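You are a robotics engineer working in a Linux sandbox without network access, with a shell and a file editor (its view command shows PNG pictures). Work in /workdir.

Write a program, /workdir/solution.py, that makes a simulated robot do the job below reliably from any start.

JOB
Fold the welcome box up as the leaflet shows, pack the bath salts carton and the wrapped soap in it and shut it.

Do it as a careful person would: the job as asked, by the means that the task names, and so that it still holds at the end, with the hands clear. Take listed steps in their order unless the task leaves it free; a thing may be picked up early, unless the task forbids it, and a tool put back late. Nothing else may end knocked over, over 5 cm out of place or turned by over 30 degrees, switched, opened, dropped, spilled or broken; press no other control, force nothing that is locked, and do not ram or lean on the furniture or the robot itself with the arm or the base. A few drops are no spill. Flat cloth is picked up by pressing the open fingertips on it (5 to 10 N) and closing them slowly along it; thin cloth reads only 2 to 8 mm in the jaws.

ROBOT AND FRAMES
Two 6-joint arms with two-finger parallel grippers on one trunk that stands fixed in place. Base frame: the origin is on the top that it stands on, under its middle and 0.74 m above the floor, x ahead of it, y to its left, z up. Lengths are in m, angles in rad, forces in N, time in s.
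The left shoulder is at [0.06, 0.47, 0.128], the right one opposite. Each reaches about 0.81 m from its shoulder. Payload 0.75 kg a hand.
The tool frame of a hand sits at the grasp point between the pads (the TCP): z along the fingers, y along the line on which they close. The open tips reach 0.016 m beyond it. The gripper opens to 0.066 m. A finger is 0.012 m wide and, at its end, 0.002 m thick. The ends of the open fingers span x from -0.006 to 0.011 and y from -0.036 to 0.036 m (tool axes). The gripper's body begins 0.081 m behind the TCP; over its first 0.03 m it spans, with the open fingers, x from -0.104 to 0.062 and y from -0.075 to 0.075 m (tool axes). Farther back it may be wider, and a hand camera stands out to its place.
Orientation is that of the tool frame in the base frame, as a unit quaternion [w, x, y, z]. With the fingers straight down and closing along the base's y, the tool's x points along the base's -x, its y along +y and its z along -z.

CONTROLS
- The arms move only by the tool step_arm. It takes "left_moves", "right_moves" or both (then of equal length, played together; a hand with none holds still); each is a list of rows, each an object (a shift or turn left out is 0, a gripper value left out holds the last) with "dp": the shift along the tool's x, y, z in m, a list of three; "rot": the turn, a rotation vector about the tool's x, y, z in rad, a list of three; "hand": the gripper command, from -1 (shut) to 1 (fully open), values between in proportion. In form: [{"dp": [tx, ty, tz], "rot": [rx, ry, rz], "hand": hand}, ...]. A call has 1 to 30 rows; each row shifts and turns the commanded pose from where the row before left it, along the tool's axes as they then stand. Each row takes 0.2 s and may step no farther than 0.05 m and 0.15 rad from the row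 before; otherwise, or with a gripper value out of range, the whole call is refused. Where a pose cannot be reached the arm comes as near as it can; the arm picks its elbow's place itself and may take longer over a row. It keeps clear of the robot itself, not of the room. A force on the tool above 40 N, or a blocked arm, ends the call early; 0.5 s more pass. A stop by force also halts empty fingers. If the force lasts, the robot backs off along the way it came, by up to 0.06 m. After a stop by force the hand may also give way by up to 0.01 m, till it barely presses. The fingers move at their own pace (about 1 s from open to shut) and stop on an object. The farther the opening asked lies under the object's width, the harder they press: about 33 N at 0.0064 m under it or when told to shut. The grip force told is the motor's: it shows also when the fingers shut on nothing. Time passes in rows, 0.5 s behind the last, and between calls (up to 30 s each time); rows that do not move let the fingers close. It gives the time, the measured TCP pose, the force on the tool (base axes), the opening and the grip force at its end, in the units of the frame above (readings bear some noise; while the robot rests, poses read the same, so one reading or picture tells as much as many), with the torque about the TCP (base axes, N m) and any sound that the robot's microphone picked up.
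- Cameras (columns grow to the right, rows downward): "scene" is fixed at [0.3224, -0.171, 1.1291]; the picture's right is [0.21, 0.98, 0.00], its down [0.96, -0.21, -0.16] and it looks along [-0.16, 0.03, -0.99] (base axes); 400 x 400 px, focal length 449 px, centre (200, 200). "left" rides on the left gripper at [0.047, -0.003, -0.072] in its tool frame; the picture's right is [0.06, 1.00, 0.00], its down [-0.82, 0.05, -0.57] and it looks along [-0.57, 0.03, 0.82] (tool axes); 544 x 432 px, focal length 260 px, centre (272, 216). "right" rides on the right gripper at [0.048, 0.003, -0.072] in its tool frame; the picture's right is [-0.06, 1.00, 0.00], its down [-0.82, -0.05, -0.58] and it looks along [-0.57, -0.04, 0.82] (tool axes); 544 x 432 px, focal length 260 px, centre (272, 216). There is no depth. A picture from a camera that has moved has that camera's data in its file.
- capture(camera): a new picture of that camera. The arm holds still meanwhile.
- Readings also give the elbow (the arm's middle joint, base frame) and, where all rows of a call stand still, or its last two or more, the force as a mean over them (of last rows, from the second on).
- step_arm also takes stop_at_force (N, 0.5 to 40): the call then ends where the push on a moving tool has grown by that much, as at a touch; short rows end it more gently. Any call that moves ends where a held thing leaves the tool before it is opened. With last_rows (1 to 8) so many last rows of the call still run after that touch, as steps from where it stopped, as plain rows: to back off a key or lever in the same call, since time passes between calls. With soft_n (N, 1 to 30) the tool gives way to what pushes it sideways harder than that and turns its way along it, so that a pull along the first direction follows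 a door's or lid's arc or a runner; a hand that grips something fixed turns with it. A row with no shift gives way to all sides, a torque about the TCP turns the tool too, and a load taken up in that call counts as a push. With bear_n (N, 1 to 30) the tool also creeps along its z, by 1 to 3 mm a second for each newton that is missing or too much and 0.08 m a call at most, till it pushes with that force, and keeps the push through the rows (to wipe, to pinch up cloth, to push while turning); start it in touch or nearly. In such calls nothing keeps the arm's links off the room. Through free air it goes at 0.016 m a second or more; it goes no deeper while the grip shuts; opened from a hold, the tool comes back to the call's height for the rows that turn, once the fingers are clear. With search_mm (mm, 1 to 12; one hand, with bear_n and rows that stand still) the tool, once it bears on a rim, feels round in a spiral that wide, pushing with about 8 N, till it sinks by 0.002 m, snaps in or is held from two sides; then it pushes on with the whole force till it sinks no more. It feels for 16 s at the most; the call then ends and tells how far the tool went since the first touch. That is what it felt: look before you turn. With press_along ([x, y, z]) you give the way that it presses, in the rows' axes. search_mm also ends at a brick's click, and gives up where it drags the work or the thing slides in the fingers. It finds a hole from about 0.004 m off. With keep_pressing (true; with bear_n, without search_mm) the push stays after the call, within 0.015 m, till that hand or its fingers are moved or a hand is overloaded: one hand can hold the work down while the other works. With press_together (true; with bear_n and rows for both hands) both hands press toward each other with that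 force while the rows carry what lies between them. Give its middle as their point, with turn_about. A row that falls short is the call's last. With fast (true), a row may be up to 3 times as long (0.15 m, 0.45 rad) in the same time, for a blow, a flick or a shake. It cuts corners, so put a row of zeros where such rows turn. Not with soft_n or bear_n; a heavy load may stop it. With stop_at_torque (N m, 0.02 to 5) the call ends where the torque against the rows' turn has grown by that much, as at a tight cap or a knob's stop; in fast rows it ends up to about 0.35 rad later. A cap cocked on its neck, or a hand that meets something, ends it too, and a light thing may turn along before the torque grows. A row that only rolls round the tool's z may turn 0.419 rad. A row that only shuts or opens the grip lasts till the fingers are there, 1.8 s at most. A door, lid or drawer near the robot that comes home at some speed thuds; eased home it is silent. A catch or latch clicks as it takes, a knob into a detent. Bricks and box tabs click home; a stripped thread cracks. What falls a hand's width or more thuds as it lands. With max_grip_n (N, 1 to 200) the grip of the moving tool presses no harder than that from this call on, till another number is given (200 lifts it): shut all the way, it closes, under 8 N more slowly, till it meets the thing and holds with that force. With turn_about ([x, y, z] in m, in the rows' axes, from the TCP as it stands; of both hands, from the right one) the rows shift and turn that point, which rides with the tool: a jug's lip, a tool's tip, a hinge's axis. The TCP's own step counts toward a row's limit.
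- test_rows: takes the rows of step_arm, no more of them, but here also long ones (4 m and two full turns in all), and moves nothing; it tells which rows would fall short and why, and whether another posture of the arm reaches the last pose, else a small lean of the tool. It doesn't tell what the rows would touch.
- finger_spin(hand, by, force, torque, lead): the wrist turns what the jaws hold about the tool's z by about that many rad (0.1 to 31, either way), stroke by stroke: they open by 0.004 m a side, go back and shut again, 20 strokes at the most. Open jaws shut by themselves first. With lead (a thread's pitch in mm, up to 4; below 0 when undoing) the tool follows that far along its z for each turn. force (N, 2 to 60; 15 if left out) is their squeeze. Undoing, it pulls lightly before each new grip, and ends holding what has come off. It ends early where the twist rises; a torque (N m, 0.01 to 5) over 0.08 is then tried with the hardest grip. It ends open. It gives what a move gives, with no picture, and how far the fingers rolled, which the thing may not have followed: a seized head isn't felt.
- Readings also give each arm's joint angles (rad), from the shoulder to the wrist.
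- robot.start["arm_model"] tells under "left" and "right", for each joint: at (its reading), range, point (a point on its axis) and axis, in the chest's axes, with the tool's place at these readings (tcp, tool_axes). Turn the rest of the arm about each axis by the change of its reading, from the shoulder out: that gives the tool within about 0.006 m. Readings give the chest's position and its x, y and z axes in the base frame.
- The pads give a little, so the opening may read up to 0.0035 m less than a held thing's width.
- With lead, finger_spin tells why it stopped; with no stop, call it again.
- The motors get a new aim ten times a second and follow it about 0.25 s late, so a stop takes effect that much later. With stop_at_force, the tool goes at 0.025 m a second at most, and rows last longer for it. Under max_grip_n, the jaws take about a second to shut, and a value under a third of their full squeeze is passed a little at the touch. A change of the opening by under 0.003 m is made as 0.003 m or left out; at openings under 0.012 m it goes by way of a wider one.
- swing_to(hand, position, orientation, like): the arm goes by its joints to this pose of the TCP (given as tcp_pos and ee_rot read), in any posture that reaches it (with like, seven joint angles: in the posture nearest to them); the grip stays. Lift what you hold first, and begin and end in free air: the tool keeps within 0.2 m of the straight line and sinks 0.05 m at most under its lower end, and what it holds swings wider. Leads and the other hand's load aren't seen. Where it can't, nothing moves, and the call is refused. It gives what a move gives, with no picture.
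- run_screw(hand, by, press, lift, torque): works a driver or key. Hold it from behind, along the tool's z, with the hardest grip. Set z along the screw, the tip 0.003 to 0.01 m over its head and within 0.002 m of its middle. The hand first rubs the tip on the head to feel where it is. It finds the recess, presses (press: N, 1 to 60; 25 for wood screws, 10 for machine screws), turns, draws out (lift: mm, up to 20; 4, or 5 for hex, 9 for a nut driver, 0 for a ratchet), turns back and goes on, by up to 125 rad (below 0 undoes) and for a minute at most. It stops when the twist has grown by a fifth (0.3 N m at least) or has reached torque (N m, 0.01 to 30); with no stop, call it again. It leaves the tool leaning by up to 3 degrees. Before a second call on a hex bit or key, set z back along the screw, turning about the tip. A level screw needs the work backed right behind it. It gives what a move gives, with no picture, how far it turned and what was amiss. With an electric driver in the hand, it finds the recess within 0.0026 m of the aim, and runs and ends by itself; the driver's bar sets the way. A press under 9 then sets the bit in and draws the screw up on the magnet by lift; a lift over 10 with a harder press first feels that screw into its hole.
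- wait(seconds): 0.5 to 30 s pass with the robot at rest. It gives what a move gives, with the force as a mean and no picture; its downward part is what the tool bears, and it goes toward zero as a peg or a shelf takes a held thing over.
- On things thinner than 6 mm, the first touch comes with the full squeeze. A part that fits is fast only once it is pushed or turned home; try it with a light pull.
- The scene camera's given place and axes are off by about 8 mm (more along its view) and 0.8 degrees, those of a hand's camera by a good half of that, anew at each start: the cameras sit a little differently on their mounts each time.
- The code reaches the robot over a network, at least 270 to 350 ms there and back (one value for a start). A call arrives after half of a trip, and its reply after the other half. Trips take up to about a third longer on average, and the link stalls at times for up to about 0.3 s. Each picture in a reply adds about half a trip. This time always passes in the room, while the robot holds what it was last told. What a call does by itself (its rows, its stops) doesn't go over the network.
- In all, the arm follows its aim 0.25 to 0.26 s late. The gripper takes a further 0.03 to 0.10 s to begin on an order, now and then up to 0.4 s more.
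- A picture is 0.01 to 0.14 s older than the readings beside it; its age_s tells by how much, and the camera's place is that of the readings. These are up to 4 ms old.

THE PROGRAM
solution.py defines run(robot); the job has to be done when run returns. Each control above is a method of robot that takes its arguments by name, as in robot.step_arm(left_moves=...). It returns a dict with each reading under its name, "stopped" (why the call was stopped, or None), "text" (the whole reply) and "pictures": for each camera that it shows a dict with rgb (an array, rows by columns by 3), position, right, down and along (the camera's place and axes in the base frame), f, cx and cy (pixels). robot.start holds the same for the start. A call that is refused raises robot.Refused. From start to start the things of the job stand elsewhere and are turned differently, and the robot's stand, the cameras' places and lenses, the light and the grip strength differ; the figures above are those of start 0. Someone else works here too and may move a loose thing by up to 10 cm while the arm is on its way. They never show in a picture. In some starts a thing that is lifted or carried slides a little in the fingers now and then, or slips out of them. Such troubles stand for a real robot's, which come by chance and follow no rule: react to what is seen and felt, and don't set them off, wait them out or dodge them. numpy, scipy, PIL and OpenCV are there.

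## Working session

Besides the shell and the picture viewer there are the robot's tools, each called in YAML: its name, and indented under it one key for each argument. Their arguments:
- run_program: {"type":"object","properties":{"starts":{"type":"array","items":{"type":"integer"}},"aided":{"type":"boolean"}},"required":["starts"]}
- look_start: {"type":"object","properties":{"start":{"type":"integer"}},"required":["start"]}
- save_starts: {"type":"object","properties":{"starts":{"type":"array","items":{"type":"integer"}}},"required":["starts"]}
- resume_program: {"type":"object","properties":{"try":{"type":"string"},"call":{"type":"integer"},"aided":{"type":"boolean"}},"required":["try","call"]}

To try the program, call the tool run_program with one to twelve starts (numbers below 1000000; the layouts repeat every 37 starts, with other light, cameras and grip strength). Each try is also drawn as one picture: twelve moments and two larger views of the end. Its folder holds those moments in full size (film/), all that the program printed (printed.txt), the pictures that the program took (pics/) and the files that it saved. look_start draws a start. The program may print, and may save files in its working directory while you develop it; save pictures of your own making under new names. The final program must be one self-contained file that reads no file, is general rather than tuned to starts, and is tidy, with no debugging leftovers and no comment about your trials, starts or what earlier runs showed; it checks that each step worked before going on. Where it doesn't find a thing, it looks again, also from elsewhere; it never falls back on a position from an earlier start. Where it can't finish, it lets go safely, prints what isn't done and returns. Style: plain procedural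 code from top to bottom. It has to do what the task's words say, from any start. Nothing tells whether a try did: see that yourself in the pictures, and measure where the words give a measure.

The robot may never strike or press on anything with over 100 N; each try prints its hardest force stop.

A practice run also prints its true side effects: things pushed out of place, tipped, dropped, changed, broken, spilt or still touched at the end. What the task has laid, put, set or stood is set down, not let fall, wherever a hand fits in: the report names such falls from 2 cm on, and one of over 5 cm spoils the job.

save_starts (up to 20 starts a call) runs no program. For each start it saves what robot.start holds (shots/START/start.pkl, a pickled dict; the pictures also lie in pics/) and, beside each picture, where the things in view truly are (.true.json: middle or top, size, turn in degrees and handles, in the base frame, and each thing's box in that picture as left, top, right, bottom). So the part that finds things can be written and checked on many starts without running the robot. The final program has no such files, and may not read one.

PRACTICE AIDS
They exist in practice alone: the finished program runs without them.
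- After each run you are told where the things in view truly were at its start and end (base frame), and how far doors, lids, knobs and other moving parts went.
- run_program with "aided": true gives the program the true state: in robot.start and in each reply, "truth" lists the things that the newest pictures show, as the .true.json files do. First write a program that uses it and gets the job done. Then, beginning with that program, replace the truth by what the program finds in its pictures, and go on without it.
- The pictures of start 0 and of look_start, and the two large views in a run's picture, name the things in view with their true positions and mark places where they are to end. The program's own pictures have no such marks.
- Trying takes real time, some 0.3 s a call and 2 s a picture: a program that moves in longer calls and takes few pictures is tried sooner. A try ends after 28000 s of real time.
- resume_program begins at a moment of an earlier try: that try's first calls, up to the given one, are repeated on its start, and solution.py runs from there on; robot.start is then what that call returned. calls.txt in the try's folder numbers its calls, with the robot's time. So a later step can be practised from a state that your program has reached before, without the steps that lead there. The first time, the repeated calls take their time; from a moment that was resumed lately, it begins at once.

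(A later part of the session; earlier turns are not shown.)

```bash
cd /workdir && sed -n 1,400p src/steps.py
```

```text
# ---------------------------------------------------------------- handling the card
# A state is a pose of the box, taken from where it now lies, with its fold angles.
# The poses of a way are in the box's frame. Each hand works at the end of the box that is nearer to it.

HEEL = np.array([0.0085, 0, 0.016])
NARROW = 0.002
HERE = np.eye(4)
SIDE_WALL = ("outer", "rim", "inner")
EARS = ("front ear", "back ear")


def side_of(hand):
    return 1 if (hand == "left") == (world["facing"] > 0) else -1


def sided(name, hand):
    return name + ("+" if side_of(hand) > 0 else "-")


def latched(hand):
    return world["tabs"][hand] >= 2


def state(pose=HERE, **angles):
    return pose, dict(world["angles"], **angles)


def sweep(start, end, step=10):
    return np.linspace(start, end, int(abs(end - start) / step) + 2)


def leaning(place, side, lean, azimuth, roll=0, point=TIP):
    """The tool standing on a place and leaning out over one end of the box."""
    out = np.array([side * cos(azimuth), sin(azimuth), 0])
    z = -out * sin(lean) - EZ * cos(lean)
    return tool_pose(place, z, rot(z * np.radians(side * roll)) @ (out * cos(lean) - EZ * sin(lean)), point)


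def plan(hand, options, states, gap, box=None, things=None):
    box = world["box"] if box is None else box
    return best_way(hand, [(cost, box @ np.array(poses), label) for cost, poses, label in options],
                    [box_points(box @ pose, angles) for pose, angles in states], gap,
                    surroundings(hand) if things is None else things)


def watch(hand):
    """Bring the hand to where its camera has the box in view."""
    side = side_of(hand)
    options = [(0.004 * abs(azimuth + 30) + far, [leaning([side * far * cos(azimuth), far * sin(azimuth), 0.13 + far / 2], side, 25, azimuth)], None)
               for azimuth in (-30, -15, 0, 20) for far in (0.17, 0.22, 0.28)]
    _, Q, _ = plan(hand, options, [state()], FULL_GAP, things=surroundings(hand) + [0, 0, 0, 0.02])
    travel(hand, REST[hand] if Q is None else Q[0])


def look(worked=()):
    """Measure the box's place and folds; those just worked on may have come to any angle."""
    for hand in HANDS:
        if not arms[hand]["at work"]:
            watch(hand)
    fixed = {sided(name, hand) for hand in HANDS for name in SIDE_WALL + EARS if latched(hand)}
    world["angles"].update(dict.fromkeys(fixed, 90.0))
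    doubts = {name: 100 if name in worked else 15 for name in NAMES[1:] if name not in fixed}
    views, expected = take_views(), world["angles"]
    fit_box(views, doubts)
    if agreement(views) < 0.35:
        views, world["angles"] = views[:2] + overview(), expected
        seek_box(views)
        fit_box(views, dict.fromkeys(doubts, 100))
        if agreement(views) < 0.3:
            raise Trouble("the box is not in sight")
    return views


def approach(hand, options, states, gap):
    """Bring the hand to the start of the best way and see that the box is still there; gives the way's label."""
    _, Q, label = plan(hand, options, states, gap)
    if Q is None:
        raise Trouble("no room for the %s hand" % hand)
    travel(hand, Q[0], gap)
    if not arms[other(hand)]["at work"] and agreement([take_view(other(hand)), take_view("scene")]) < 0.25:
        raise Trouble("the box is no longer where it was")
    arms[hand]["at work"] = True
    return label


def follow(hand, poses, step=0.015):
    move(hand, [world["box"] @ T for T in poses], step)


def work_card(hand, way):
    """Follow poses, each with its opening, while the card slides between the fingers."""
    for T, gap in way:
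        for attempt in range(3):
            try:
                move(hand, [world["box"] @ T], 0.008, None if gap == arms[hand]["gap"] else gap)
                break
            except Trouble as trouble:
                if "left the tool" not in str(trouble) or attempt == 2:
                    raise


def pinches(panel, spots, states):
    """Ways to lead a panel through states, pinched at one of the spots (cost, x, y, heading) on the flat blank."""
    frames = [pose @ panel_frames(angles)[panel] for pose, angles in states]
    middle = 2 * CARD if panel.startswith("outer") else CARD / 2
    options = []
    for cost, x, y, heading in spots:
        z = np.array([cos(heading), sin(heading), 0])
        for flip in (1, -1):
            grasp = tool_pose([x, y, middle], z, flip * np.cross(EZ, z))
            poses = [F @ grasp for F in frames]
            options.append((cost, [drawn_back(poses[0], 0.05), *poses, drawn_back(poses[-1], 0.05)], grasp))
    return options


def pinch(hand, panel, spots, states, gap=0.04):
    arms[hand]["holds"] = panel, approach(hand, pinches(panel, spots, states), states[:1] + states, gap)
    lead(hand, states[:1])
    set_gap(hand, 0)
    if felt_gap(hand) < 0.0004:
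        raise Trouble("the %s hand missed the card" % hand)


def lead(hand, states):
    panel, grasp = arms[hand]["holds"]
    follow(hand, [pose @ panel_frames(angles)[panel] @ grasp for pose, angles in states])
    world["angles"] = dict(states[-1][1])


def let_set(seconds=2):
    """Give an overbent crease time to take its set."""
    act("wait", seconds=seconds)


def let_go(hand):
    arm = arms[hand]
    if arm["at work"]:
        if arm["push"].any():
            move(hand, [shifted(aim(hand), z=0 if "holds" in arm else 0.004)], 0.002, push=np.zeros(3))
        if arm.pop("holds", None):
            set_gap(hand, max(arm["gap"], 0.032))
        move(hand, [drawn_back(aim(hand), 0.055)], 0.02)
        arm["at work"] = False


def presses(hand, spots, azimuths, leans=(20, 30, 40, 52)):
    """Ways to put the fingertips on flat card."""
    side = side_of(hand)
    return [(0.05 * k, [shifted(T, z=0.05), T], T) for k, (x, y) in enumerate(spots) for azimuth in azimuths for lean in leans
            for roll in (0, 75) for T in [leaning([side * x, y, CARD], side, lean, azimuth, roll, HEEL)]]


def hold_down(hand, states):
    """Pin the box to the table by the side wall that still lies flat."""
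    T = approach(hand, presses(hand, [(0.125, 0), (0.165, -0.02)], (0, -25)), states, NARROW)
    press_on(hand, world["box"] @ T, 8)


def hold_wall(hand, leans, states):
    """Pinch a finished side wall and bear down on it."""
    side = side_of(hand)
    pinch(hand, sided("outer", hand), [(0.1 * k, side * (0.113 + lean / 7500), -lean / 1200, 90 + side * (90 - lean))
                                       for k, lean in enumerate(leans)], states)
    bear(hand, 7)


# ---------------------------------------------------------------- the front and back walls

def station():
    """Where the box is made up: midway between the arms, with room for the lid behind it."""
    return on_table(0.26 if world["facing"] else 0.19, 0, world["facing"] - np.pi / 2)


def away_from(goal, distance, turn):
    offset = inv(goal) @ world["box"]
    return np.linalg.norm(offset[:2, 3]) > distance or abs(yaw_of(offset)) > np.radians(turn)


def inland(points):
    """How far from the table's free edge."""
    return (points[..., 0] - world["edge"]) * np.cos(world["facing"])


def card_room(poses, angles, lifted=0.003):
    """The room round the card at each of the poses (x, y, yaw); what is not lifted passes under the robot's feet."""
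    points = box_points(HERE, angles)
    points = points[points[:, 2] < 0.06][::3]
    fixtures, clutter = sample(world["room"], (placed(poses, points) - TABLE[0, 0])[..., 1::-1] / CELL).transpose(2, 0, 1)
    return np.minimum(fixtures[:, points[:, 2] > lifted].min(1), clutter.min(1))


def front_spots(hand, leans=range(-20, 50, 10)):
    side = side_of(hand)
    return [(0.003 * abs(lean), side * 0.045, -0.093, 90 + side * lean) for lean in leans]


def overhang(box, hand):
    return -inland(apply(box, [side_of(hand) * 0.045, -0.093, 0]))


def rising():
    return [state(front=angle) for angle in (20, 40, 65, 90, 115)]


def edge_place():
    """A hand and a place at the table's edge, to which the blank can slide, where that hand can raise the front wall."""
    best, states = (-np.inf, None, None), rising()
    for hand in HANDS:
        out = (overhang(world["box"], hand) - 0.036) * np.cos(world["facing"])
        shifts = [(out, y) for y in sorted(np.arange(-0.15, 0.16, 0.015), key=abs)]
        for shift in [(0, 0)] + shifts if abs(out) < 0.014 else shifts:
            box, cost = shifted(world["box"], *shift), 0.3 * any(shift) + 2 * abs(shift[1])
            room = min(card_room(flat_pose(box)[None], states[3][1])[0] / 0.02, 1)
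            if room > 0.2 and room - cost > best[0]:
                ease, _, _ = plan(hand, pinches("front", front_spots(hand, range(-20, 70, 10)), states), states[:1] + states,
                                  FULL_GAP, box, scenery())
                best = max(best, (min(ease, room) - cost, hand, box), key=lambda way: way[0])
    if best[1] is None:
        raise Trouble("no place to take hold of the front wall")
    return best[1:]


def slide(goal):
    """Draw the flat blank along the table under two shut fingertips."""
    shift = (inv(world["box"]) @ goal)[:3, 3] * 1.1
    ways = {}
    for hand in HANDS:
        azimuth = np.degrees(np.arctan2(shift[1], side_of(hand) * shift[0]))
        ways[hand] = [(cost + 0.005 * abs(off), poses + [shifted(T, *shift), shifted(poses[0], *shift)], T) for off in (0, -35, 35, -70, 70)
                      for cost, poses, T in presses(hand, [(0.04, 0.035), (0.04, 0.15)], (azimuth + off, azimuth + off + 180), [35])[::2]]
    hand = max(HANDS, key=lambda hand: plan(hand, ways[hand], [state()], NARROW, things=scenery())[0])
    rest(other(hand))
    press_on(hand, world["box"] @ approach(hand, ways[hand], [state()], NARROW), 13)
    move(hand, [shifted(aim(hand), *world["box"][:3, :3] @ shift)], 0.012)
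    world["box"] = goal


def raise_front():
    """Slide the front wall out over the table's edge; once it is there, pinch it and bend it up."""
    hand, goal = edge_place()
    if clear_way([world["box"], goal]):
        return
    if away_from(goal, 0.001, 1):
        return slide(goal)
    rest(other(hand))
    pinch(hand, "front", front_spots(hand, range(-20, 70, 10)), rising(), FULL_GAP)
    lead(hand, [state(front=angle) for angle in [*sweep(20, 115, 6), *sweep(110, 65, 6)]])


def tipping():
    """The floor tipped up and over the back wall, which stays on the table."""
    return [state(turn_about(PANELS["back"]["pivot"], EX, -np.radians(angle)), back=angle,
                  front=np.interp(angle, (100, 140), (90, 120)) - angle) for angle in range(0, 141, 5)]


def back_presses(hand):
    return presses(hand, [(0.06, 0.104), (0.06, 0.125)], (0, 15, 30, 45, 60))


def tipping_ease(box, hand):
    """How freely this hand could tip the floor there while the other holds the back wall down."""
    states, things = tipping()[::4], scenery()
    ease, Q, _ = plan(hand, pinches("front", front_spots(hand), states), states[:1] + states, 0.035, box, things)
    if Q is None:
        return ease
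    things = np.concatenate([things] + [arm_balls(hand, q, 0) for q in Q[1:7]])
    return min(ease, plan(other(hand), back_presses(other(hand)), states[:6:5], NARROW, box, things)[0])


def tipping_place():
    """A hand and a place, here or as near as can be, with room to tip the floor over."""
    here = flat_pose(world["box"])
    places = np.r_[[here], flat_pose(station()) + np.mgrid[-0.2:0.2:0.01, -0.2:0.2:0.01, -0.63:0.64:0.07].reshape(3, -1).T]
    room = np.concatenate([card_room(part, state(front=90)[1], 0) for part in np.array_split(places, 30)])
    merit = 15 * np.minimum(room, 0.016) - np.linalg.norm((places - here) * [1, 1, 0.1], axis=1)
    merit[0] += 1
    merit[(room < 0.002) | (inland(places) < 0)] = -np.inf
    while merit.max() > -np.inf:
        place = places[merit.argmax()]
        for hand in HANDS:
            if tipping_ease(on_table(*place), hand) > (0.5 if merit.argmax() else 0.15):
                return hand, on_table(*place)
        merit[np.linalg.norm((places - place) * [1, 1, 0.2], axis=1) < (0.02 if merit.argmax() else 0.005)] = -np.inf
    raise Trouble("no room to fold the back wall")


def carry(goal):
    """Pinch the front wall and slide the box to a place, on the arc that leaves it most room."""
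    box, upright = world["box"], max(world["angles"]["front"], 80)
    straight = np.linspace(flat_pose(box), flat_pose(goal), 13)
    bulge = sin(np.linspace(0, 180, 13))[:, None]

    def score(bends):
        room = card_room((straight + bulge * bends[:, None]).reshape(-1, 3), state(front=upright)[1]).reshape(len(bends), -1)
        return -np.exp(-room / 0.005).mean(1) - np.linalg.norm(bends * [1, 1, 0.1], axis=1)

    bend, _ = search(score, (0, 0, 0), (0.08, 0.08, 0.6), (0.02, 0.02, 0.15), 3)
    route = [on_table(*pose) for pose in straight + bulge * bend]
    if clear_way(route):
        return
    states = [state()] + [state(inv(box) @ pose, front=upright) for pose in route] + [state(inv(box) @ goal)]
    some = states[::2]
    hand = max(HANDS, key=lambda hand: plan(hand, pinches("front", front_spots(hand), some), some[:1] + some, 0.035, things=scenery())[0])
    rest(other(hand))
    pinch(hand, "front", front_spots(hand), some, 0.035)
    lead(hand, states)
    world["box"] = goal


def fold_back():
    """Crease the back wall by tipping the floor over it, at a place with room for that."""
    hand, goal = tipping_place()
    if away_from(goal, 0.001, 1):
        return carry(goal)
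    if clear_way([goal]):
        return
    holder, states = other(hand), tipping()
    rest(holder)
    pinch(hand, "front", front_spots(hand), [state()] + states[::4], 0.035)
    lead(hand, [state(front=angle) for angle in sweep(world["angles"]["front"], 90, 6)])
    panel, grasp = arms[hand]["holds"]
    swept = [arm_balls(hand, inverse(hand, world["box"] @ pose @ panel_frames(angles)[panel] @ grasp), 0) for pose, angles in states[:21:4]]
    _, Q, T = plan(holder, back_presses(holder), states[:21:20], NARROW, things=np.concatenate([surroundings(holder)] + swept))
    if Q is None:
        raise Trouble("no room to hold the back wall down")
    travel(holder, Q[0], NARROW)
    arms[holder]["at work"] = True
    press_on(holder, world["box"] @ T, 8)
    lead(hand, states[:21])
    move(holder, [drawn_back(aim(holder), 0.05)], push=np.zeros(3))
    let_go(holder)
    rest(holder)
    lead(hand, states[21:])
    let_set()
    lead(hand, states[::-1])
    world["angles"].update(back=62, lid=5)
    lead(hand, [state(front=angle) for angle in [*sweep(90, 120, 6), *sweep(114, 62, 6)]])


def pushing(panel, spot, side, angles, first, last):
    """The way of shut fingertips that push a panel round its crease, leaning first one way and then another."""
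    way = []
    for angle, attitude in zip(angles, np.linspace(first, last, len(angles))):
        F = panel_frames(state(**{panel: angle})[1])[panel]
        T = leaning(apply(F, [side * spot[0], spot[1], 0]), side, *attitude)
        way.append(shifted(T, *-F[:3, 2] * (abs(F[:3, 2] @ T[:3, :2]) @ [0.0085, 0.003])))
    return way


def push_over(hand, panel, spot, bend, attitudes, farther=()):
    """Push a panel well past square, and farther until it resists, so that it springs back to about square."""
    side, now = side_of(hand), world["angles"][panel]
    angles, options = sweep(now - 22, bend, 8), []
    for k, (first, last) in enumerate(attitudes):
        way = pushing(panel, spot, side, angles, first, last)
        back = [T for T, angle in zip(way, angles) if angle > 64][::-1]
        options.append((0.03 * k, [drawn_back(way[0], 0.05)] + way, (way, back, last)))
    way, back, last = approach(hand, options, [state(**{panel: max(angle, now)}) for angle in [now, *angles]], NARROW)
    follow(hand, way, 0.025)
    free = felt_force(hand)[2]
    for T in pushing(panel, spot, side, farther, last, last):
        if felt_force(hand)[2] - free < 9:
            follow(hand, [T])
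    let_set(3)
    follow(hand, back, 0.025)
    world["angles"][panel] = 88
    let_go(hand)


def square_front(hand):
    hold_down(other(hand), [state(), state(front=150)])
    push_over(hand, "front", (0.035, -0.102), 144, [((45, -50), (30, -10)), ((45, -30), (30, -10))], range(146, 165, 2))
    world["angles"].update({sided("front ear", each): -9 for each in HANDS})


def straighten_front(hand):
    states = [state(front=angle) for angle in sweep(world["angles"]["front"], 92, 6)]
    hold_down(other(hand), states)
    pinch(hand, "front", front_spots(hand), states, 0.035)
    lead(hand, states)


def fold_front_ear(hand):
    side, ear = side_of(hand), sided("front ear", hand)
    wall, now = world["angles"]["front"], world["angles"][ear]
    over = [state(front=np.interp(angle, (now, now + 35), (wall, 82)), **{ear: angle}) for angle in sweep(now, 150)]
    back = [state(front=np.interp(angle, (88, 150), (91, 82)), **{ear: angle}) for angle in sweep(140, 88)]
    hold_down(other(hand), [state()])
    pinch(hand, ear, [(0.01 * abs(lean), side * 0.12, -0.083, 90 + side * lean) for lean in range(-10, 30, 10)], over + back, 0.035)
    lead(hand, over)
    let_set()
    lead(hand, back)
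    let_go(hand)


def fold_back_ear(hand):
    hold_down(other(hand), [state()])
    push_over(hand, sided("back ear", hand), (0.123, 0.076), 150,
```

```bash
cd /workdir && sed -n 400,740p src/steps.py; cat exp/dev4.py; cat exp/g1.py
```

```text
    push_over(hand, sided("back ear", hand), (0.123, 0.076), 150,
              [((45, first), (45, last)) for first in (15, 0, -15) for last in (-20, -40, -55)])


# ---------------------------------------------------------------- the side walls

# The outer fingertip's way under the flat side wall, up and over the ears and down inside:
# distance from the box's middle (mm), height (mm), lean (degrees), opening (mm).
ROLL_OVER = [(235, 50, 45, 2), (215, 12, 45, 2), (167, 9, 45, 2), (160, 32, 45, 2), (146, 53, 45, 2), (126, 70, 42, 2),
             (105, 82, 38, 2), (90, 92, 33, 28), (80, 100, 27, 55), (66, 96, 22, 55), (53, 87, 18, 55), (44, 73, 15, 58),
             (41, 58, 13, 58), (42, 45, 12, 53), (46, 33, 11, 44), (59, 24, 8, 30), (76, 21, 3, 12)]


def side_pose(side, out, height, lean=0, gap=0, y=-13):
    place = np.array([side * (out + cos(lean) * gap / 2), y, height - sin(lean) * gap / 2]) / 1000
    return tool_pose(place, [-side * sin(lean), 0.2, -cos(lean)], EY)


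def rolls(hand):
    """The box rolled onto its other end, so that a fingertip can slip under this hand's side wall."""
    side = side_of(hand)
    return [turn_about(np.array([-side * 0.0857, 0, 0]), -side * EY, np.radians(angle)) for angle in (0, 5, 10, 15)]


def hold_back_wall(hand):
    """Stand the back wall up by its ear and bear down on that."""
    side, ear, angles = side_of(hand), sided("back ear", hand), world["angles"]
    up = [state(back=angle, **{ear: np.interp(angle, (angles["back"], 92), (angles[ear], 90))}) for angle in sweep(angles["back"], 91.5, 6)]
    pinch(hand, ear, [(0.01 * abs(lean - 40), side * 0.115, 0.085, -90 - side * lean) for lean in range(30, 50, 5)],
          up + [(pose, up[-1][1]) for pose in rolls(other(hand))], 0.035)
    lead(hand, up)
    bear(hand, 7)


def lean_lid_back(hand):
    side = side_of(hand)
    states = [state(lid=angle) for angle in sweep(world["angles"]["lid"], -35, 6)]
    pinch(hand, "tuck", [(0.01 * abs(lean - 40), side * 0.04, 0.255, -90 - side * lean) for lean in range(20, 80, 10)], states, 0.05)
    lead(hand, states)
    let_set()
    lead(hand, [state(lid=-18)])
    let_go(hand)


def press_tabs_home(hand):
    T = side_pose(side_of(hand), 83.3, 59, y=0)
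    approach(hand, [(0, [drawn_back(T, 0.03), T], None)], [state()], 0)
    press_on(hand, world["box"] @ T, 8)
    for _ in range(6):
        if not latched(hand):
            move(hand, [aim(hand)], push=arms[hand]["push"] - 3 * EZ)
    let_go(hand)


def fold_side(hand):
    """Stand a side wall up, roll it in over the ears and lock its tabs in the floor."""
    side, holder = side_of(hand), other(hand)
    world["locking"] = hand
    if latched(holder):
        hold_wall(holder, (11, 20), [state(pose) for pose in rolls(hand)])
    else:
        hold_back_wall(holder)
    if world["angles"]["lid"] + world["angles"]["back"] > 83:
        look()
        lean_lid_back(hand)
    way = [(side_pose(side, *row), row[3] / 1000) for row in ROLL_OVER]
    lead(holder, [state(pose) for pose in rolls(hand)])
    approach(hand, [(0, [T for T, _ in way[:6]], None)], [state()], NARROW)
    follow(hand, [T for T, _ in way[1:3]])
    lead(holder, [state(pose) for pose in rolls(hand)[::-1]])
    work_card(hand, way[3:] + [(side_pose(side, 83.3, 22), 0.012)])
    world["angles"].update({sided(name, hand): 90.0 for name in SIDE_WALL})
    set_gap(hand, 0.008)
    set_gap(hand, 0.0045)
    follow(hand, [side_pose(side, 83.3, 8)], 0.002)
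    move(hand, [true_pose(hand)])
    set_gap(hand, 0.04)
    move(hand, [drawn_back(aim(hand), 0.02)])
    let_go(hand)
    if not latched(hand):
        press_tabs_home(hand)


# ---------------------------------------------------------------- the carton and the soap

SEATS = {SALTS: (-0.03, 0.004), SOAP: (0.032, 0.004)}
OVER_WALL = 0.078


def packed(name):
    """Whether an item lies in the box, clear of where the wings and the tuck flap go."""
    if name not in world["items"]:
        return False
    corners = apply(inv(world["box"]) @ world["items"][name], block_corners(item_block(name)))
    return abs(corners[:, 0]).max() < 0.07 and -0.05 < corners[:, 1].min() and corners[:, 1].max() < 0.06


def find_item(name):
    """Look for an item from the resting poses, and then with the arms turned to either side."""
    for turn in (0, -0.7, 0.6):
        for hand in HANDS:
            travel(hand, REST[hand] + np.sign(SHOULDER[hand][1]) * turn * np.eye(6)[0] - 0.4 * abs(turn) * np.eye(6)[1])
        note_items(take_views())
        if name in world["items"]:
            return
    raise Trouble("the %s is not in sight" % name)


def carries(name, routes):
    """Ways to take an item by its long sides and carry it along one of the routes (cost, poses)."""
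    options = []
    for cost, route in routes:
        for lean in (0, -10, 10, -20, 20):
            for flip in (1, -1):
                grasp = tool_pose([0, 0, 0.005 - ITEMS[name][2] / 2], [sin(lean), 0, -cos(lean)], flip * EX)
                poses = [shifted(route[0], z=0.07), *route, shifted(route[-1], z=OVER_WALL)]
                options.append((cost + 0.004 * abs(lean), [pose @ grasp for pose in poses], (grasp, route)))
    return options


def put(name, goals):
    """Pick an item up, carry it low, and set it down at one of the goals (cost, pose)."""
    start, size, routes = world["items"][name], ITEMS[name], []
    card = box_points(world["box"], world["angles"])
    things = np.r_[scenery(), item_balls(name)]
    for cost, goal in goals:
        for end in (goal, goal @ frame(rz(np.pi))):
            beside = shifted(end, y=np.clip(start[1, 3] - end[1, 3], -0.18, 0.18))
            for low in (0.032, OVER_WALL):
                stops = [shifted(start, z=low), shifted(beside, z=low), shifted(beside, z=OVER_WALL), shifted(end, z=OVER_WALL)]
                for extra, stops in ((0, [stops[0], shifted(end, z=low)]), (0.05, stops)):
                    way = [pose for a, b in zip(stops, stops[1:]) for pose in line(a, b, 0.02)]
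                    if all(block_distance(pose, item_block(name), np.r_[things, balls(card)]) > 0.01 for pose in way):
                        routes.append((cost + extra + 3 * low, [start, *stops, end]))
    for hand in HANDS:
        rest(hand)
    ways = {hand: best_way(hand, carries(name, routes), [card], FULL_GAP, surroundings(hand, name)) for hand in HANDS}
    hand = max(HANDS, key=lambda hand: ways[hand][0])
    _, Q, label = ways[hand]
    if Q is None:
        raise Trouble("no way to pick up the %s" % name)
    grasp, route = label
    travel(hand, Q[0])
    seen, fit = find_block([take_view(hand), take_view("scene")], name, size, start, 0.03)
    if fit < 0.3 or abs(yaw_of(inv(start) @ seen)) > 0.25:
        del world["items"][name]
        raise Trouble("the %s is no longer where it was" % name)
    world["items"].pop(name)
    arms[hand]["at work"] = True
    move(hand, [shifted(seen, z=0.04) @ grasp, seen @ grasp])
    set_gap(hand, size[1] - 0.005)
    if link["reply"][hand + "_grasp_force"] < 4 or felt_gap(hand) > size[1] + 0.004:
        set_gap(hand, FULL_GAP)
        raise Trouble("the %s hand missed the %s" % (hand, name))
    move(hand, [pose @ grasp for pose in route[1:-1] + [shifted(route[-1], z=0.01)]], 0.02)
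    move(hand, [route[-1] @ grasp], 0.003)
    set_gap(hand, size[1] + 0.006)
    move(hand, [shifted(route[-1], z=0.025) @ grasp])
    world["items"][name] = route[-1]


def clear_way(poses):
    """Set aside an item that lies where the card goes along these poses or on to the station; tells if there was one."""
    if latched("left") and latched("right"):
        return False
    stops = poses + [station()]
    blank = box_points(HERE, dict(world["angles"], front=0))[::3] * [1.15, 1, 0]
    swept = balls(np.concatenate([apply(pose, blank) for a, b in zip(stops, stops[1:]) for pose in [a] + line(a, b, 0.03)]))
    for name, pose in world["items"].items():
        if block_distance(pose, item_block(name), swept) < 0.012:
            places = plane(pose[:2, 3], 0.36, 0.03).reshape(-1, 3) + EZ * ITEMS[name][2] / 2
            things = np.r_[scenery(), item_balls(name), swept[::2]]
            reach = cdist(places[:, :2], [SHOULDER[hand][:2] for hand in HANDS]).min(1)
            free = ((cdist(places, things[:, :3]) - things[:, 3]).min(1) > 0.075) & (inland(places) > 0.08) & (abs(reach - 0.33) < 0.12)
            places = sorted(places[free & (abs(places[:, 1]) < 0.42)], key=lambda place: np.linalg.norm(place - pose[:3, 3]))
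            put(name, [(np.linalg.norm(place - pose[:3, 3]), frame(pose[:3, :3], place)) for place in places[:12:3]])
            return True
    return False


def pack(name):
    x, y = SEATS[name]
    put(name, [(0, world["box"] @ frame(ry(-np.sign(x) * 0.08) @ rz(np.pi / 2), (x, y, CARD + ITEMS[name][2] / 2 + 0.002)))])


# ---------------------------------------------------------------- the lid

def fold_wing(hand):
    side, wing, angles = side_of(hand), sided("wing", hand), world["angles"]
    over = [state(lid=np.interp(angle, (20, 90), (angles["lid"], -8)), tuck=angles["tuck"] - 35 * (angle > 115), **{wing: angle})
            for angle in sweep(angles[wing], 135)]
    back = [state(lid=-8, **{wing: angle}) for angle in sweep(125, 80)]
    hold_wall(other(hand), (30, 20), [state()])
    pinch(hand, wing, [(0.01 * abs(lean - 30), side * 0.11, 0.192, -90 - side * lean) for lean in range(10, 50, 10)], over + back[2:])
    lead(hand, over)
    let_set()
    lead(hand, back)
    let_go(hand)


def fold_tuck(hand):
    side, angles = side_of(hand), world["angles"]
    over = [state(tuck=angle, lid=np.interp(angle, (0, 125), (angles["lid"], -25))) for angle in sweep(angles["tuck"], 125)]
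    back = [state(tuck=angle, lid=np.interp(angle, (75, 125), (15, -25))) for angle in sweep(115, 75)]
    hold_wall(other(hand), (30, 20), [state()])
    pinch(hand, "tuck", [(0.01 * abs(lean - 40), side * 0.015, 0.257, -90 - side * lean) for lean in range(20, 60, 10)], over + back)
    lead(hand, over)
    let_set()
    lead(hand, back)
    let_go(hand)


def squeeze_wing(hand):
    """Squeeze a wing flat onto the lid from the side, so that it stays turned in past square."""
    side, wing, options = side_of(hand), sided("wing", hand), []
    lid = panel_frames(world["angles"])["lid"]
    for lean in (15, 25, 35):
        for flip in (1, -1):
            way = []
            for angle in sweep(world["angles"][wing] - 12, 169, 14):
                behind = np.interp(angle, (100, 150), (0.014, 0))
                gap = 0.032 * sin(angle) + CARD + behind
                place = [side * (0.0775 + 0.032 * cos(angle)), 0.174, gap / 2 - behind]
                way.append((lid @ tool_pose(place, [-side * cos(lean), -sin(lean), 0], flip * EY), gap))
            options.append((0.01 * abs(lean - 25), [drawn_back(way[0][0], 0.04)] + [T for T, _ in way], way))
    hold_wall(other(hand), (30, 20), [state()])
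    way = approach(hand, options, [state()], 0.05)
    work_card(hand, way)
    let_set()
    work_card(hand, way[-2:0:-1])
    world["angles"][wing] = 99
    let_go(hand)


def closing(side, flip, tilt):
    """The open hand's way that brings the lid over, turns the tuck flap in behind the front wall and presses both home."""
    def astride(behind, before):
        z = np.cross(unit(behind - before), EX) * cos(tilt) - side * EX * sin(tilt)
        return tool_pose((behind + before) / 2, z, flip * EX), np.linalg.norm(behind - before)

    def spot(panel, y, lid, tuck):
        return apply(panel_frames(state(lid=lid, tuck=tuck)[1])[panel], [0, y, 0])

    tuck = world["angles"]["tuck"]
    over = [(lid, tuck) for lid in sweep(min(world["angles"]["lid"] - 4, 45), 52, 14)]
    tucking = [(52, tuck), (52, 90), (55, 112), (62, 114), (67, 112), (71, 104)]
    home = [(74, 98), (80, 95), (85, 92), (88, 90), (90, 90), (91.5, 90)]
    way = [astride(tip, tip - FULL_GAP * np.array([0, cos(8), -sin(8)])) for tip in [spot("lid", 0.2086, *each) for each in over]]
    way += [astride(spot("lid", 0.1926, *each), spot("tuck", 0.2526, *each)) for each in tucking]
    way += [astride(tip, tip - 0.05 * EY) for tip in [spot("lid", 0.1976, *each) for each in home]]
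    return way, [state(lid=lid, tuck=tuck) for lid, tuck in over[:1] + over + tucking + home]


def shut_lid(hand):
    side, holder, options = side_of(hand), other(hand), []
    rims = [(0.01 * abs(lean - 45), [drawn_back(T, 0.05), T], T) for lean in (38, 45, 52) for flip in (1, -1)
            for T in [tool_pose([-side * 0.084, -0.01, 0.0585], [side * sin(lean), 0, -cos(lean)], flip * EY)]]
    press_on(holder, world["box"] @ approach(holder, rims, [state()], 0), 7)
    for flip in (1, -1):
        for tilt in (8, 16, 24):
            way, states = closing(side, flip, tilt)
            options.append((0.005 * tilt, [drawn_back(way[0][0], 0.06)] + [T for T, _ in way], way))
    work_card(hand, approach(hand, options, states, FULL_GAP))
    let_set()
    world["angles"].update(dict.fromkeys(("lid", "tuck", "wing+", "wing-"), 90.0))
    let_go(hand)


# ---------------------------------------------------------------- the job

def next_step(tries):
    """The first thing that is not yet as the leaflet shows it: its name, the folds it changes, its step and argument."""
    angles = world["angles"]

    def short(fold, good, enough):
        return angles[fold] < (good if tries[fold] < 2 else enough)

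    def in_turn(name):
        return HANDS[tries[name] % 2]

    if angles["front"] < 30:
        return "front wall up", ["front"], raise_front
    if angles["back"] < 40:
        return "back wall up", ["front", "back"], fold_back
    if away_from(station(), 0.035, 10) and angles["lid"] < 60:
        return "box between the arms", [], carry, station()
    if short("front", 82, 60) and max(angles["front ear+"], angles["front ear-"]) < 30:
        return "front", ["front"], square_front, in_turn("front")
    for hand in HANDS:
        for ear, step in zip(EARS, (fold_front_ear, fold_back_ear)):
            if short(sided(ear, hand), 78, 65):
                return sided(ear, hand), [sided(ear, hand)], step, hand
    for hand in HANDS:
        if not latched(hand):
            return sided("side wall", hand), [sided(name, hand) for name in SIDE_WALL], fold_side, hand
    if angles["lid"] > 84:
        return None
    for name in ITEMS:
        if name not in world["items"]:
            return name + " found", [], find_item, name
        if not packed(name):
            return name + " packed", [], pack, name
    for hand in HANDS:
        if angles[sided("wing", hand)] < 55:
            return sided("wing crease", hand), [sided("wing", hand), "lid"], fold_wing, hand
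    if short("tuck", 55, 40):
        return "tuck", ["tuck", "lid"], fold_tuck, in_turn("tuck")
    for hand in HANDS:
        if short(sided("wing", hand), 89, 84) or not tries[sided("wing", hand)]:
            return sided("wing", hand), [sided("wing", hand), "lid"], squeeze_wing, hand
    return "lid shut", ["lid"], shut_lid, in_turn("lid shut")


def do_job():
    tries = Counter()
    while step := next_step(tries):
        name, folds, action, *arguments = step
        tries[name] += 1
        if tries[name] > 7:
            raise Trouble(name)
        try:
            action(*arguments)
        except Trouble as trouble:
            print("%s: %s" % (name, trouble))
        for hand in sorted(HANDS, key=lambda hand: arms[hand]["push"].any()):
            let_go(hand)
        views = look(folds)
        for item, pose in list(world["items"].items()):
            level = frame(rz(yaw_of(pose)), (*pose[:2, 3], ITEMS[item][2] / 2))
            seen, fit = find_block(views, item, ITEMS[item], level, 0.14)
            if fit > 0.3:
                world["items"][item] = seen


# ================= dev harness
import pickle,time,traceback,sys
np.set_printoptions(precision=3,suppress=True,linewidth=200,legacy='1.25')
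LOG=[];D={'n':0,'truth':{},'pics':0}
def log(*a):
    with open('log.txt','a') as f: print(D['n'],*a,file=f)
TN={'front':'front wall','back':'back wall','lid':'lid','tuck':'tuck flap'}
for s_,n_ in (('+','right'),('-','left')):
    TN.update({'front ear'+s_:n_+' front ear','back ear'+s_:n_+' back ear','wing'+s_:n_+' lid wing','outer'+s_:n_+' outer wall','rim'+s_:n_+' wall top','inner'+s_:n_+' inner wall'})
def note(r):
    for t in r.get('truth',[]) or []: D['truth'][t['name'].replace('welcome box ','')]=dict(t,n=D['n'])
def snapshot(): return pickle.loads(pickle.dumps({'world':world,'arms':arms,'mounts':mounts,'bases':bases}))
class Proxy:
    def __init__(s,robot): s.r=robot;s.Refused=robot.Refused;s.start=robot.start;note(robot.start)
    def __getattr__(s,name):
        def call(**kw):
            try: r=getattr(s.r,name)(**kw)
            except s.Refused as e: D['n']+=1;log('REFUSED',name,str(e)[:100]);raise
            D['n']+=1
            if name=='capture':
                note(r);cam=kw['camera'];pic=r['pictures'][cam];D['pics']+=1
                LOG.append({'kind':'pic','tag':D.get('tag',''),'n':D['n'],'cam':cam,'pic':dict(pic,rgb=cv2.imencode('.jpg',pic['rgb'],[1,96,cv2.IMWRITE_JPEG_SAMPLING_FACTOR,cv2.IMWRITE_JPEG_SAMPLING_FACTOR_444])[1].ravel()),'truth':r.get('truth'),'r':{k:v for k,v in link['reply'].items() if k not in('pictures','truth')},**snapshot()})
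            else:
                extra=[l for l in r['text'].split('\n') if not l.startswith(('left_','right_','chest','time','left joints','right joints','stops so far'))]
                if extra: log('  !',[e[:90] for e in extra])
                for h in HANDS:
                    if (h+'_moves' in kw or kw.get('hand')==h) and np.linalg.norm(np.array(r[h+'_contact_force'])+arms[h]['push'])>14: log('  FORCE',h,r[h+'_contact_force'])
                LOG.append({'kind':'move','n':D['n'],'name':name,'r':{k:v for k,v in r.items() if k not in('pictures','truth','text')},'aim':{h:arms[h].get('aim') for h in HANDS}})
            return r
        return call
def where(): return ' '.join(f.name for f in traceback.extract_tb(sys.exc_info()[2]))+' '+repr(sys.exc_info()[1])
def run(robot):
    open('log.txt','w').close();robot=Proxy(robot)
    try:
        raise_arms(robot);m=get_ready();b=D['truth']['welcome box']
        log(m.round(1),((world['box'][:2,3]-b['centre'][:2])*1000).round(1),*[np.degrees(arms[h]['offset']).round(1) for h in HANDS],round(time.process_time()))
    except Exception: log(traceback.format_exc()[-600:])
    finally: pickle.dump(LOG,open('log.pkl','wb'))
```

```bash
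cd /workdir && cat lib.py show.py lg.sh dr.sh dry.py d2.py tt1.py ed.py; cat shots/12/pics/*scene.true.json | head -c 1500
```

```text
from data import *
import time,sys
for f in ['src/kin.py','src/model.py','src/motion.py','src/vision.py','src/track.py','src/setup.py','src/steps.py','exp/dev4.py']:
    try: exec(compile(open(f).read(),f,'exec'))
    except FileNotFoundError: pass
log=print
def pics(run): return [l for l in pickle.load(open(glob.glob('runs/'+run)[0]+'/log.pkl','rb')) if l['kind']=='pic']
def restore(l,cal=None):
    cal=cal or l
    for h in HANDS:
        arms[h].update(l['arms'][h]);arms[h]['offset']=cal['arms'][h]['offset'];arms[h]['lens']=cal['arms'][h]['lens']
        bases[h]=cal['bases'][h] if 'bases' in cal else frame(p=SHOULDER[h])
    mounts.update(cal['mounts']);link['reply']=l['r'];world.update(pickle.loads(pickle.dumps(l['world'])))
    v=make_view(l['cam'],dict(l['pic'],rgb=cv2.imdecode(l['pic']['rgb'],1)));v['truth']={t['name'].replace('welcome box ',''):t for t in l['truth'] or []};return v
import sys,pickle,glob,numpy as np,cv2
# show.py RUN cols scale idx...
d=sorted(glob.glob('runs/*'))[-1] if sys.argv[1]=='l' else glob.glob('runs/%03d_*'%int(sys.argv[1]))[0]
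L=[l for l in pickle.load(open(d+'/log.pkl','rb')) if l['kind']=='pic']
cols=int(sys.argv[2]);sc=float(sys.argv[3]);idx=[]
for a in sys.argv[4:]:
    if ':' in a: idx+=list(range(len(L)))[slice(*[int(x) if x else None for x in a.split(':')])]
    else: idx.append(int(a))
idx=[i for i in idx if i<len(L)] or range(len(L));ims=[]
for i in idx:
    l=L[i];im=l['pic']['rgb']
    if im.ndim==1: im=cv2.imdecode(im,1)
    if l['cam']!='scene': im=im[::-1,::-1]
    c=np.zeros((432,544,3),np.uint8);c[:im.shape[0],:im.shape[1]]=(255*(im/255.)**0.75).astype(np.uint8)
    c=cv2.resize(c,None,fx=sc,fy=sc,interpolation=cv2.INTER_AREA if sc<1 else cv2.INTER_CUBIC)
    cv2.putText(c,f"{i} {l['cam'][0]} {l['tag']}",(3,14),0,0.5,(255,255,0),1);ims.append(c)
while len(ims)%cols: ims.append(ims[0]*0)
cv2.imwrite('v/a.png',np.vstack([np.hstack(ims[r:r+cols]) for r in range(0,len(ims),cols)])[...,::-1])
#!/bin/bash
d=$(ls -d runs/* | tail -1); echo $d; sed -E 's/ (fear|bear|outer|rim|inner)[+-]=(8[4-9]|9[0-6])//g' $d/log.txt | cut -c1-200 | head -${1:-70}; tail -5 $d/printed.txt
#!/bin/bash
export OMP_NUM_THREADS=1 OPENBLAS_NUM_THREADS=1; st=$1; shift; echo $@ | xargs -n 1 -P 2 python3 dry.py $st 2>&1 | cut -c1-230
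exec(open('lib.py').read())
import traceback
class Refused(Exception): pass
class Fake:
    Refused=Refused
    def __init__(s): s.t=0
    def reply(s):
        r={'stopped':None,'text':''}
        for h in HANDS:
            q=arms[h]['aim'];T=forward(h,q);x,y,z,w=Rotation.from_matrix(T[:3,:3]).as_quat()
            m=min((q-JOINT_RANGE[:,0]).min(),(JOINT_RANGE[:,1]-q).min())
            if m<0: OUT.append('LIMIT%s'%h[0])
            r.update({h+'_tcp_pos':T[:3,3],h+'_ee_rot':[w,x,y,z],h+'_joint angles':np.insert(q*JOINT_SIGNS[h],2,0),h+'_contact_force':-arms[h]['push'],h+'_finger_gap':max(arms[h]['gap'],0.0015),h+'_grasp_force':15})
        return r
    def step_arm(s,**k):
        s.t+=0.9+0.2*len(list(k.values())[0]);r=s.reply()
        if any(arms[h]['gap']==0.0045 for h in HANDS): r['text']='click'
        return r
    def swing_to(s,**k): s.t+=2.5;return s.reply()
    def wait(s,seconds): s.t+=seconds;return s.reply()
def layout(s,rng=None):
    T=truth(s);b=T['welcome box'];A=b['yaw']<0
    for h in HANDS: arms[h].update({'aim':REST[h].copy(),'sent':chain(REST[h]),'gap':FULL_GAP,'at work':False,'push':np.zeros(3)});arms[h].pop('holds',None)
    world.clear();world.update(angles=dict.fromkeys(NAMES[1:],0.),tabs=dict.fromkeys(HANDS,0),items={},box=on_table(*b['centre'][:2],np.radians(b['yaw'])),facing=0. if A else np.pi)
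    world['edge']=EDGE[s];world['table']=sorted([world['edge'],world['edge']+2*np.cos(world['facing'])])
    l=T.get('leaflet',{'centre':[-0.18,0.1],'yaw':90});L=on_table(*l['centre'][:2],np.radians(l['yaw']+90))@frame(p=(-0.094,0,0))
    face = leaflet_points(np.linspace(-1, 1, 21), np.linspace(0, 1, 12));back = leaflet_points((-1, 1), np.linspace(0, 1, 12)) * [-1, 1, 1] + [0.2, 0, 0]
    sh=[t for k,t in T.items() if 'sham' in k];c=sh[0]['centre'] if sh else ((0.42,0.28) if A else (-0.12,-0.33))
    world['clutter']=np.r_[balls(apply(L,np.r_[face,back]),0.008),[(*c[:2],0.008,0.022),(*c[:2],0.043,0.022)]]
    for n in ITEMS: world['items'][n]=frame(rz(np.radians(T[n]['yaw'])),[*T[n]['centre'][:2],ITEMS[n][2]/2])
    map_room();link['robot']=Fake();link['reply']=link['robot'].reply()
try: EDGE=pickle.load(open('edges.pkl','rb'))
except FileNotFoundError:
    EDGE={}
    for s in range(37):
        st=start(s);link['reply']=st;wood_tones.clear()
        for h in HANDS: take_up_pose(h)
        try: EDGE[s]=find_table_edge([make_view('scene',st['pictures']['scene'])],0. if truth(s)['welcome box']['yaw']<0 else np.pi)
        except Trouble: EDGE[s]=None
    pickle.dump(EDGE,open('edges.pkl','wb'));print(EDGE)
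OUT=[]
take_view=lambda c:None;agreement=lambda *a:1;fit_box=lambda *a:None;find_block=lambda v,c,s,near,*a:(near,1)
_ap=approach
def approach(hand,options,states,gap,*a,**k):
    e=plan(hand,options,states,gap,*a,**k)[0]
    if e<0.4: OUT.append('%s%.2f'%(hand[0],e))
    if e==-np.inf: D['fail']=(hand,options,states,gap,snapshot())
    return _ap(hand,options,states,gap,*a,**k)
def why(hand,options,states,gap,box=None,things=None):
    box=world['box'] if box is None else box;things=surroundings(hand) if things is None else things;R=[]
    for i,(cost,poses,lab) in enumerate(options):
        for Q,room in joint_paths(hand,box@np.array(poses)):
            if room<-0.3: continue
            far=np.array([[9,9,9.]]);c=np.array([(clearance(hand,q,gap,things,far,True),clearance(hand,q,gap,balls(far),box_points(box@states[min(k,len(states)-1)][0],states[min(k,len(states)-1)][1]),True)) for k,q in enumerate(Q)])
            R.append((min(room/0.2,c.min()/0.015),'opt %d room %.2f things %.0f@%d card %.0f@%d'%(i,room,c[:,0].min()*1e3,c[:,0].argmin(),c[:,1].min()*1e3,c[:,1].argmin()),Q.min(0).round(1),Q.max(0).round(1)))
    for r in sorted(R,key=lambda r:-r[0])[:4]: print('   ',*r[1:])
SH={'raise_front':'RF','fold_back':'FB','carry':'C','square_front':'SF','fold_front_ear':'fe','fold_back_ear':'be','fold_side':'S','pack':'P','fold_wing':'w','fold_tuck':'T','squeeze_wing':'q','shut_lid':'L'}
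def go(s,stop=None,verbose=False,prep=None):
    layout(s);OUT.clear();tries=Counter();t=time.time()
    if prep: prep()
    try:
        while step:=next_step(tries):
            name,folds,action,*a=step;tries[name]+=1;n=SH.get(action.__name__,action.__name__)
            if n==stop: break
            OUT.append(n);B=world['box'];I=dict(world['items'])
            if tries[name]>7: raise Trouble('loop')
            action(*a)
            for h in HANDS: let_go(h)
            if B is not world['box']: OUT[-1]+='(%.0f,%.0f,%.0f)'%(*world['box'][:2,3]*100,np.degrees(yaw_of(world['box'])))
            for k in I:
                if I[k] is not world['items'][k] and n!='P': OUT[-1]+='[%s %.0f,%.0f]'%(k[0],*world['items'][k][:2,3]*100)
            look(folds)
    except Trouble as e:
        OUT.append('FAIL '+' '.join(f.name for f in traceback.extract_tb(sys.exc_info()[2])[1:])+': '+str(e))
        if verbose and 'fail' in D: why(*D.pop('fail')[:4])
    print(s,' '.join(OUT),'| %.0fs cpu %.0f'%(link['robot'].t,time.time()-t),flush=True)
if __name__=='__main__':
    for s in sys.argv[2:]: go(int(s),sys.argv[1],True)
__name__='x';exec(open('dry.py').read())
def approach(hand,options,states,gap):
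    e=plan(hand,[(c*0.01,p,(c,l)) for c,p,l in options],states,gap);OUT.append('%.1f'%e[0])
    if VERB and e[0]<0.5: why(hand,options,states,gap)
    return _ap(hand,options,states,gap)
ears={e+s:86 for e in EARS for s in '+-'}
def W(h): return {sided(n,h):90 for n in SIDE_WALL+EARS}
def test(s,x,names=None):
    OUT.clear();h='left';layout(s)
    tray=dict(W('left'),**W('right'),front=89,back=87,lid=-16)
    for n,f,ang in (('SF',square_front,dict(front=60,back=62,lid=5)),('fe',fold_front_ear,dict(front=90,back=62,lid=5)),('be',fold_back_ear,{'front':90,'back':62,'lid':5,'front ear+':85,'front ear-':85}),('S1',fold_side,dict(ears,front=90,back=62,lid=5)),('S2',fold_side,dict(ears,**W('right'),front=90,back=87,lid=-16)),('w',fold_wing,tray),('T',fold_tuck,dict(tray,lid=-8,**{'wing+':80,'wing-':80})),('q',squeeze_wing,dict(tray,lid=0,tuck=68,**{'wing+':80,'wing-':80})),('L',shut_lid,dict(tray,lid=0,tuck=68,**{'wing+':99,'wing-':99}))):
        if names and n not in names: continue
        layout(s);world['items']={};world['box']=on_table(x,0,world['facing']-np.pi/2);world['angles'].update(ang);world['tabs']={k:2*(ang.get(sided('outer',k),0)>80) for k in HANDS};OUT.append(n)
        try: f(h)
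        except Trouble as e: OUT.append('X' if 'no room' in str(e) else 'WAY')
    print(s,x,' '.join(OUT),flush=True)
VERB=0
if len(sys.argv)>1: exec(sys.argv[1])
exec(open('lib.py').read())
cal=pickle.load(open('runs/054_start12/cal.pkl','rb'));b=truth(12)['welcome box']
OFF=cal['world']['box']@inv(on_table(*b['centre'][:2],np.radians(b['yaw'])))
[colours(restore(l,cal)) for l in pics('054_start12')[:3]]
def cases():
    for r in range(32,54):
        L=pics('%03d_*'%r);TA={};G=[]
        TT=[{t['name'].replace('welcome box ',''):t for t in l['truth']} for l in L]
        for i,l in enumerate(L):
            l['TA']={k:min([(abs(j-i-0.9),T[n]['now']) for j,T in enumerate(TT) if n in T] or [(0,90.*(r>46))])[1] for k,n in TN.items()}
            if G and l['n']!=G[-1]['n']+1:
                if len(G)>1: yield r,G
                G=[]
            G.append(l)
        if len(G)>1: yield r,G
def draw(v,box,ang,col=(0,255,0),im=None):
    im=v['rgb'].copy() if im is None else im;fr=box@np.array(list(panel_frames(ang).values()));own=fr[EDGES['panel'],:3];P=np.einsum('nij,nj->ni',own[...,:3],EDGES['place'])+own[...,3]
    px=project(v,P);ok=in_sight(v['T'][:3,3],P,fr)&(sample(v['clear'],px)>0.5)
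    for p in px[ok]: cv2.circle(im,p.round().astype(int).tolist(),0,col,-1)
    c=np.zeros((432,544,3),np.uint8);c[:im.shape[0],:im.shape[1]]=im;return c
if __name__=='__main__':
    rng=np.random.default_rng(0);TA=dict.fromkeys(NAMES[1:],0.)
    for r,G in cases():
        V=[restore(l,cal) for l in G];T={}
        for v in V: T.update(v['truth'])
        b=T.get('welcome box')
        if b is None or G[0]['tag'][0] in 'mk' or b['tilt']>3 or b['centre'][2]<-0.1: continue
        TA=dict(G[0]['TA'],**{k:T[n]['now'] for k,n in TN.items() if n in T});B=OFF@on_table(*b['centre'][:2],np.radians(b['yaw']))
        names=['back','lid','tuck','wing+','wing-'] if TA['outer+']>80 else ['front','back','lid','tuck']+[e+s for s in '+-' if TA['outer'+s]<60 for e in('front ear','back ear')]
        world['box']=B@on_table(*rng.normal(size=3)*[0.004,0.004,0.025]);world['angles']=dict(TA,**{k:TA[k]+rng.normal()*(4 if k=='lid' else 7) for k in names});t=time.time()
        f=fit_box(V,dict.fromkeys(names,20));E=inv(B)@world['box'];sh,du=evidence(V,B,TA,0.0007)
        print(r,G[0]['tag'][:7],''.join(l['cam'][0] for l in G),'fit %.2f/%.2f'%(f,sh.sum()/(du.sum()+10)),(E[:2,3]*1000).round(1),'%.1f'%np.degrees(yaw_of(E)),' '.join('%s%+.0f'%(k[0]+k[-1]*(k[-1] in'+-'),world['angles'][k]-TA[k]) for k in names if TN[k] in T and abs(world['angles'][k]-TA[k])>2.5),'%.1fs'%(time.time()-t))
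def sub(path,a,b):
    s=open(path).read();assert s.count(a)>=1,(path,a);open(path,'w').write(s.replace(a,b,1))
def cut(path,a,b,new):
    s=open(path).read();i=s.index(a);j=s.index(b,i+1) if b else len(s);open(path,'w').write(s[:i]+new+s[j:])
{"time_s": 0.0, "things": [{"name": "welcome box", "centre": [0.215, 0.034, 0.001], "size": [0.171, 0.112, 0.002], "yaw": 98.0, "tilt": 0, "foot_top_z": [0.0, 0.002], "box": [187, 199, 251, 248]}, {"name": "bath salts carton", "centre": [0.115, -0.314, 0.009], "size": [0.085, 0.05, 0.017], "yaw": -32.0, "tilt": 0, "foot_top_z": [0.0, 0.017], "box": [103, 138, 136, 169]}, {"name": "welcome box inside", "top": [0.212, 0.034, 0.002], "size": [0.132, 0.086], "yaw": 98.0}, {"name": "wrapped soap", "centre": [0.015, -0.176, 0.009], "size": [0.075, 0.048, 0.018], "yaw": -127.0, "tilt": 0, "foot_top_z": [0.0, 0.018], "box": [161, 123, 188, 152]}, {"name": "welcome box left inner wall", "centre": [0.24, -0.14, 0.001], "handles": [[0.243, -0.16, 0.001]], "moves": "turns", "axis": [-0.99, -0.14, 0.0], "pivot": [0.236, -0.112, 0.001], "now": 0.0, "shut_open": [90.0, 0.0], "box": [148, 194, 174, 232]}, {"name": "welcome box left wall top", "centre": [0.236, -0.11, 0.001], "moves": "turns", "axis": [-0.99, -0.14, 0.0], "pivot": [0.235, -0.107, 0.001], "now": 0.0, "shut_open": [90.0, 0.0], "box": [166, 196, 175, 232]}, {"name": "welcome box left outer wall", "centre": [0.231, -0.079, 0.001], "moves": "turns", "axis": [-0.99, -0.14, 0.0], "pivot": [0.227, -0.051, 0.001], "now": -0.0, "shut_open": [90.0, 0.0], "box": [167, 195, 194, 237]}, {"name": "welcome box right inner wall", "centre": [0.191, 0.208, 0.001], "handles": [[0.188, 0.228, 0.001]], "moves": "turns", "axis": [0.99, 0.14, 0.0], 
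```

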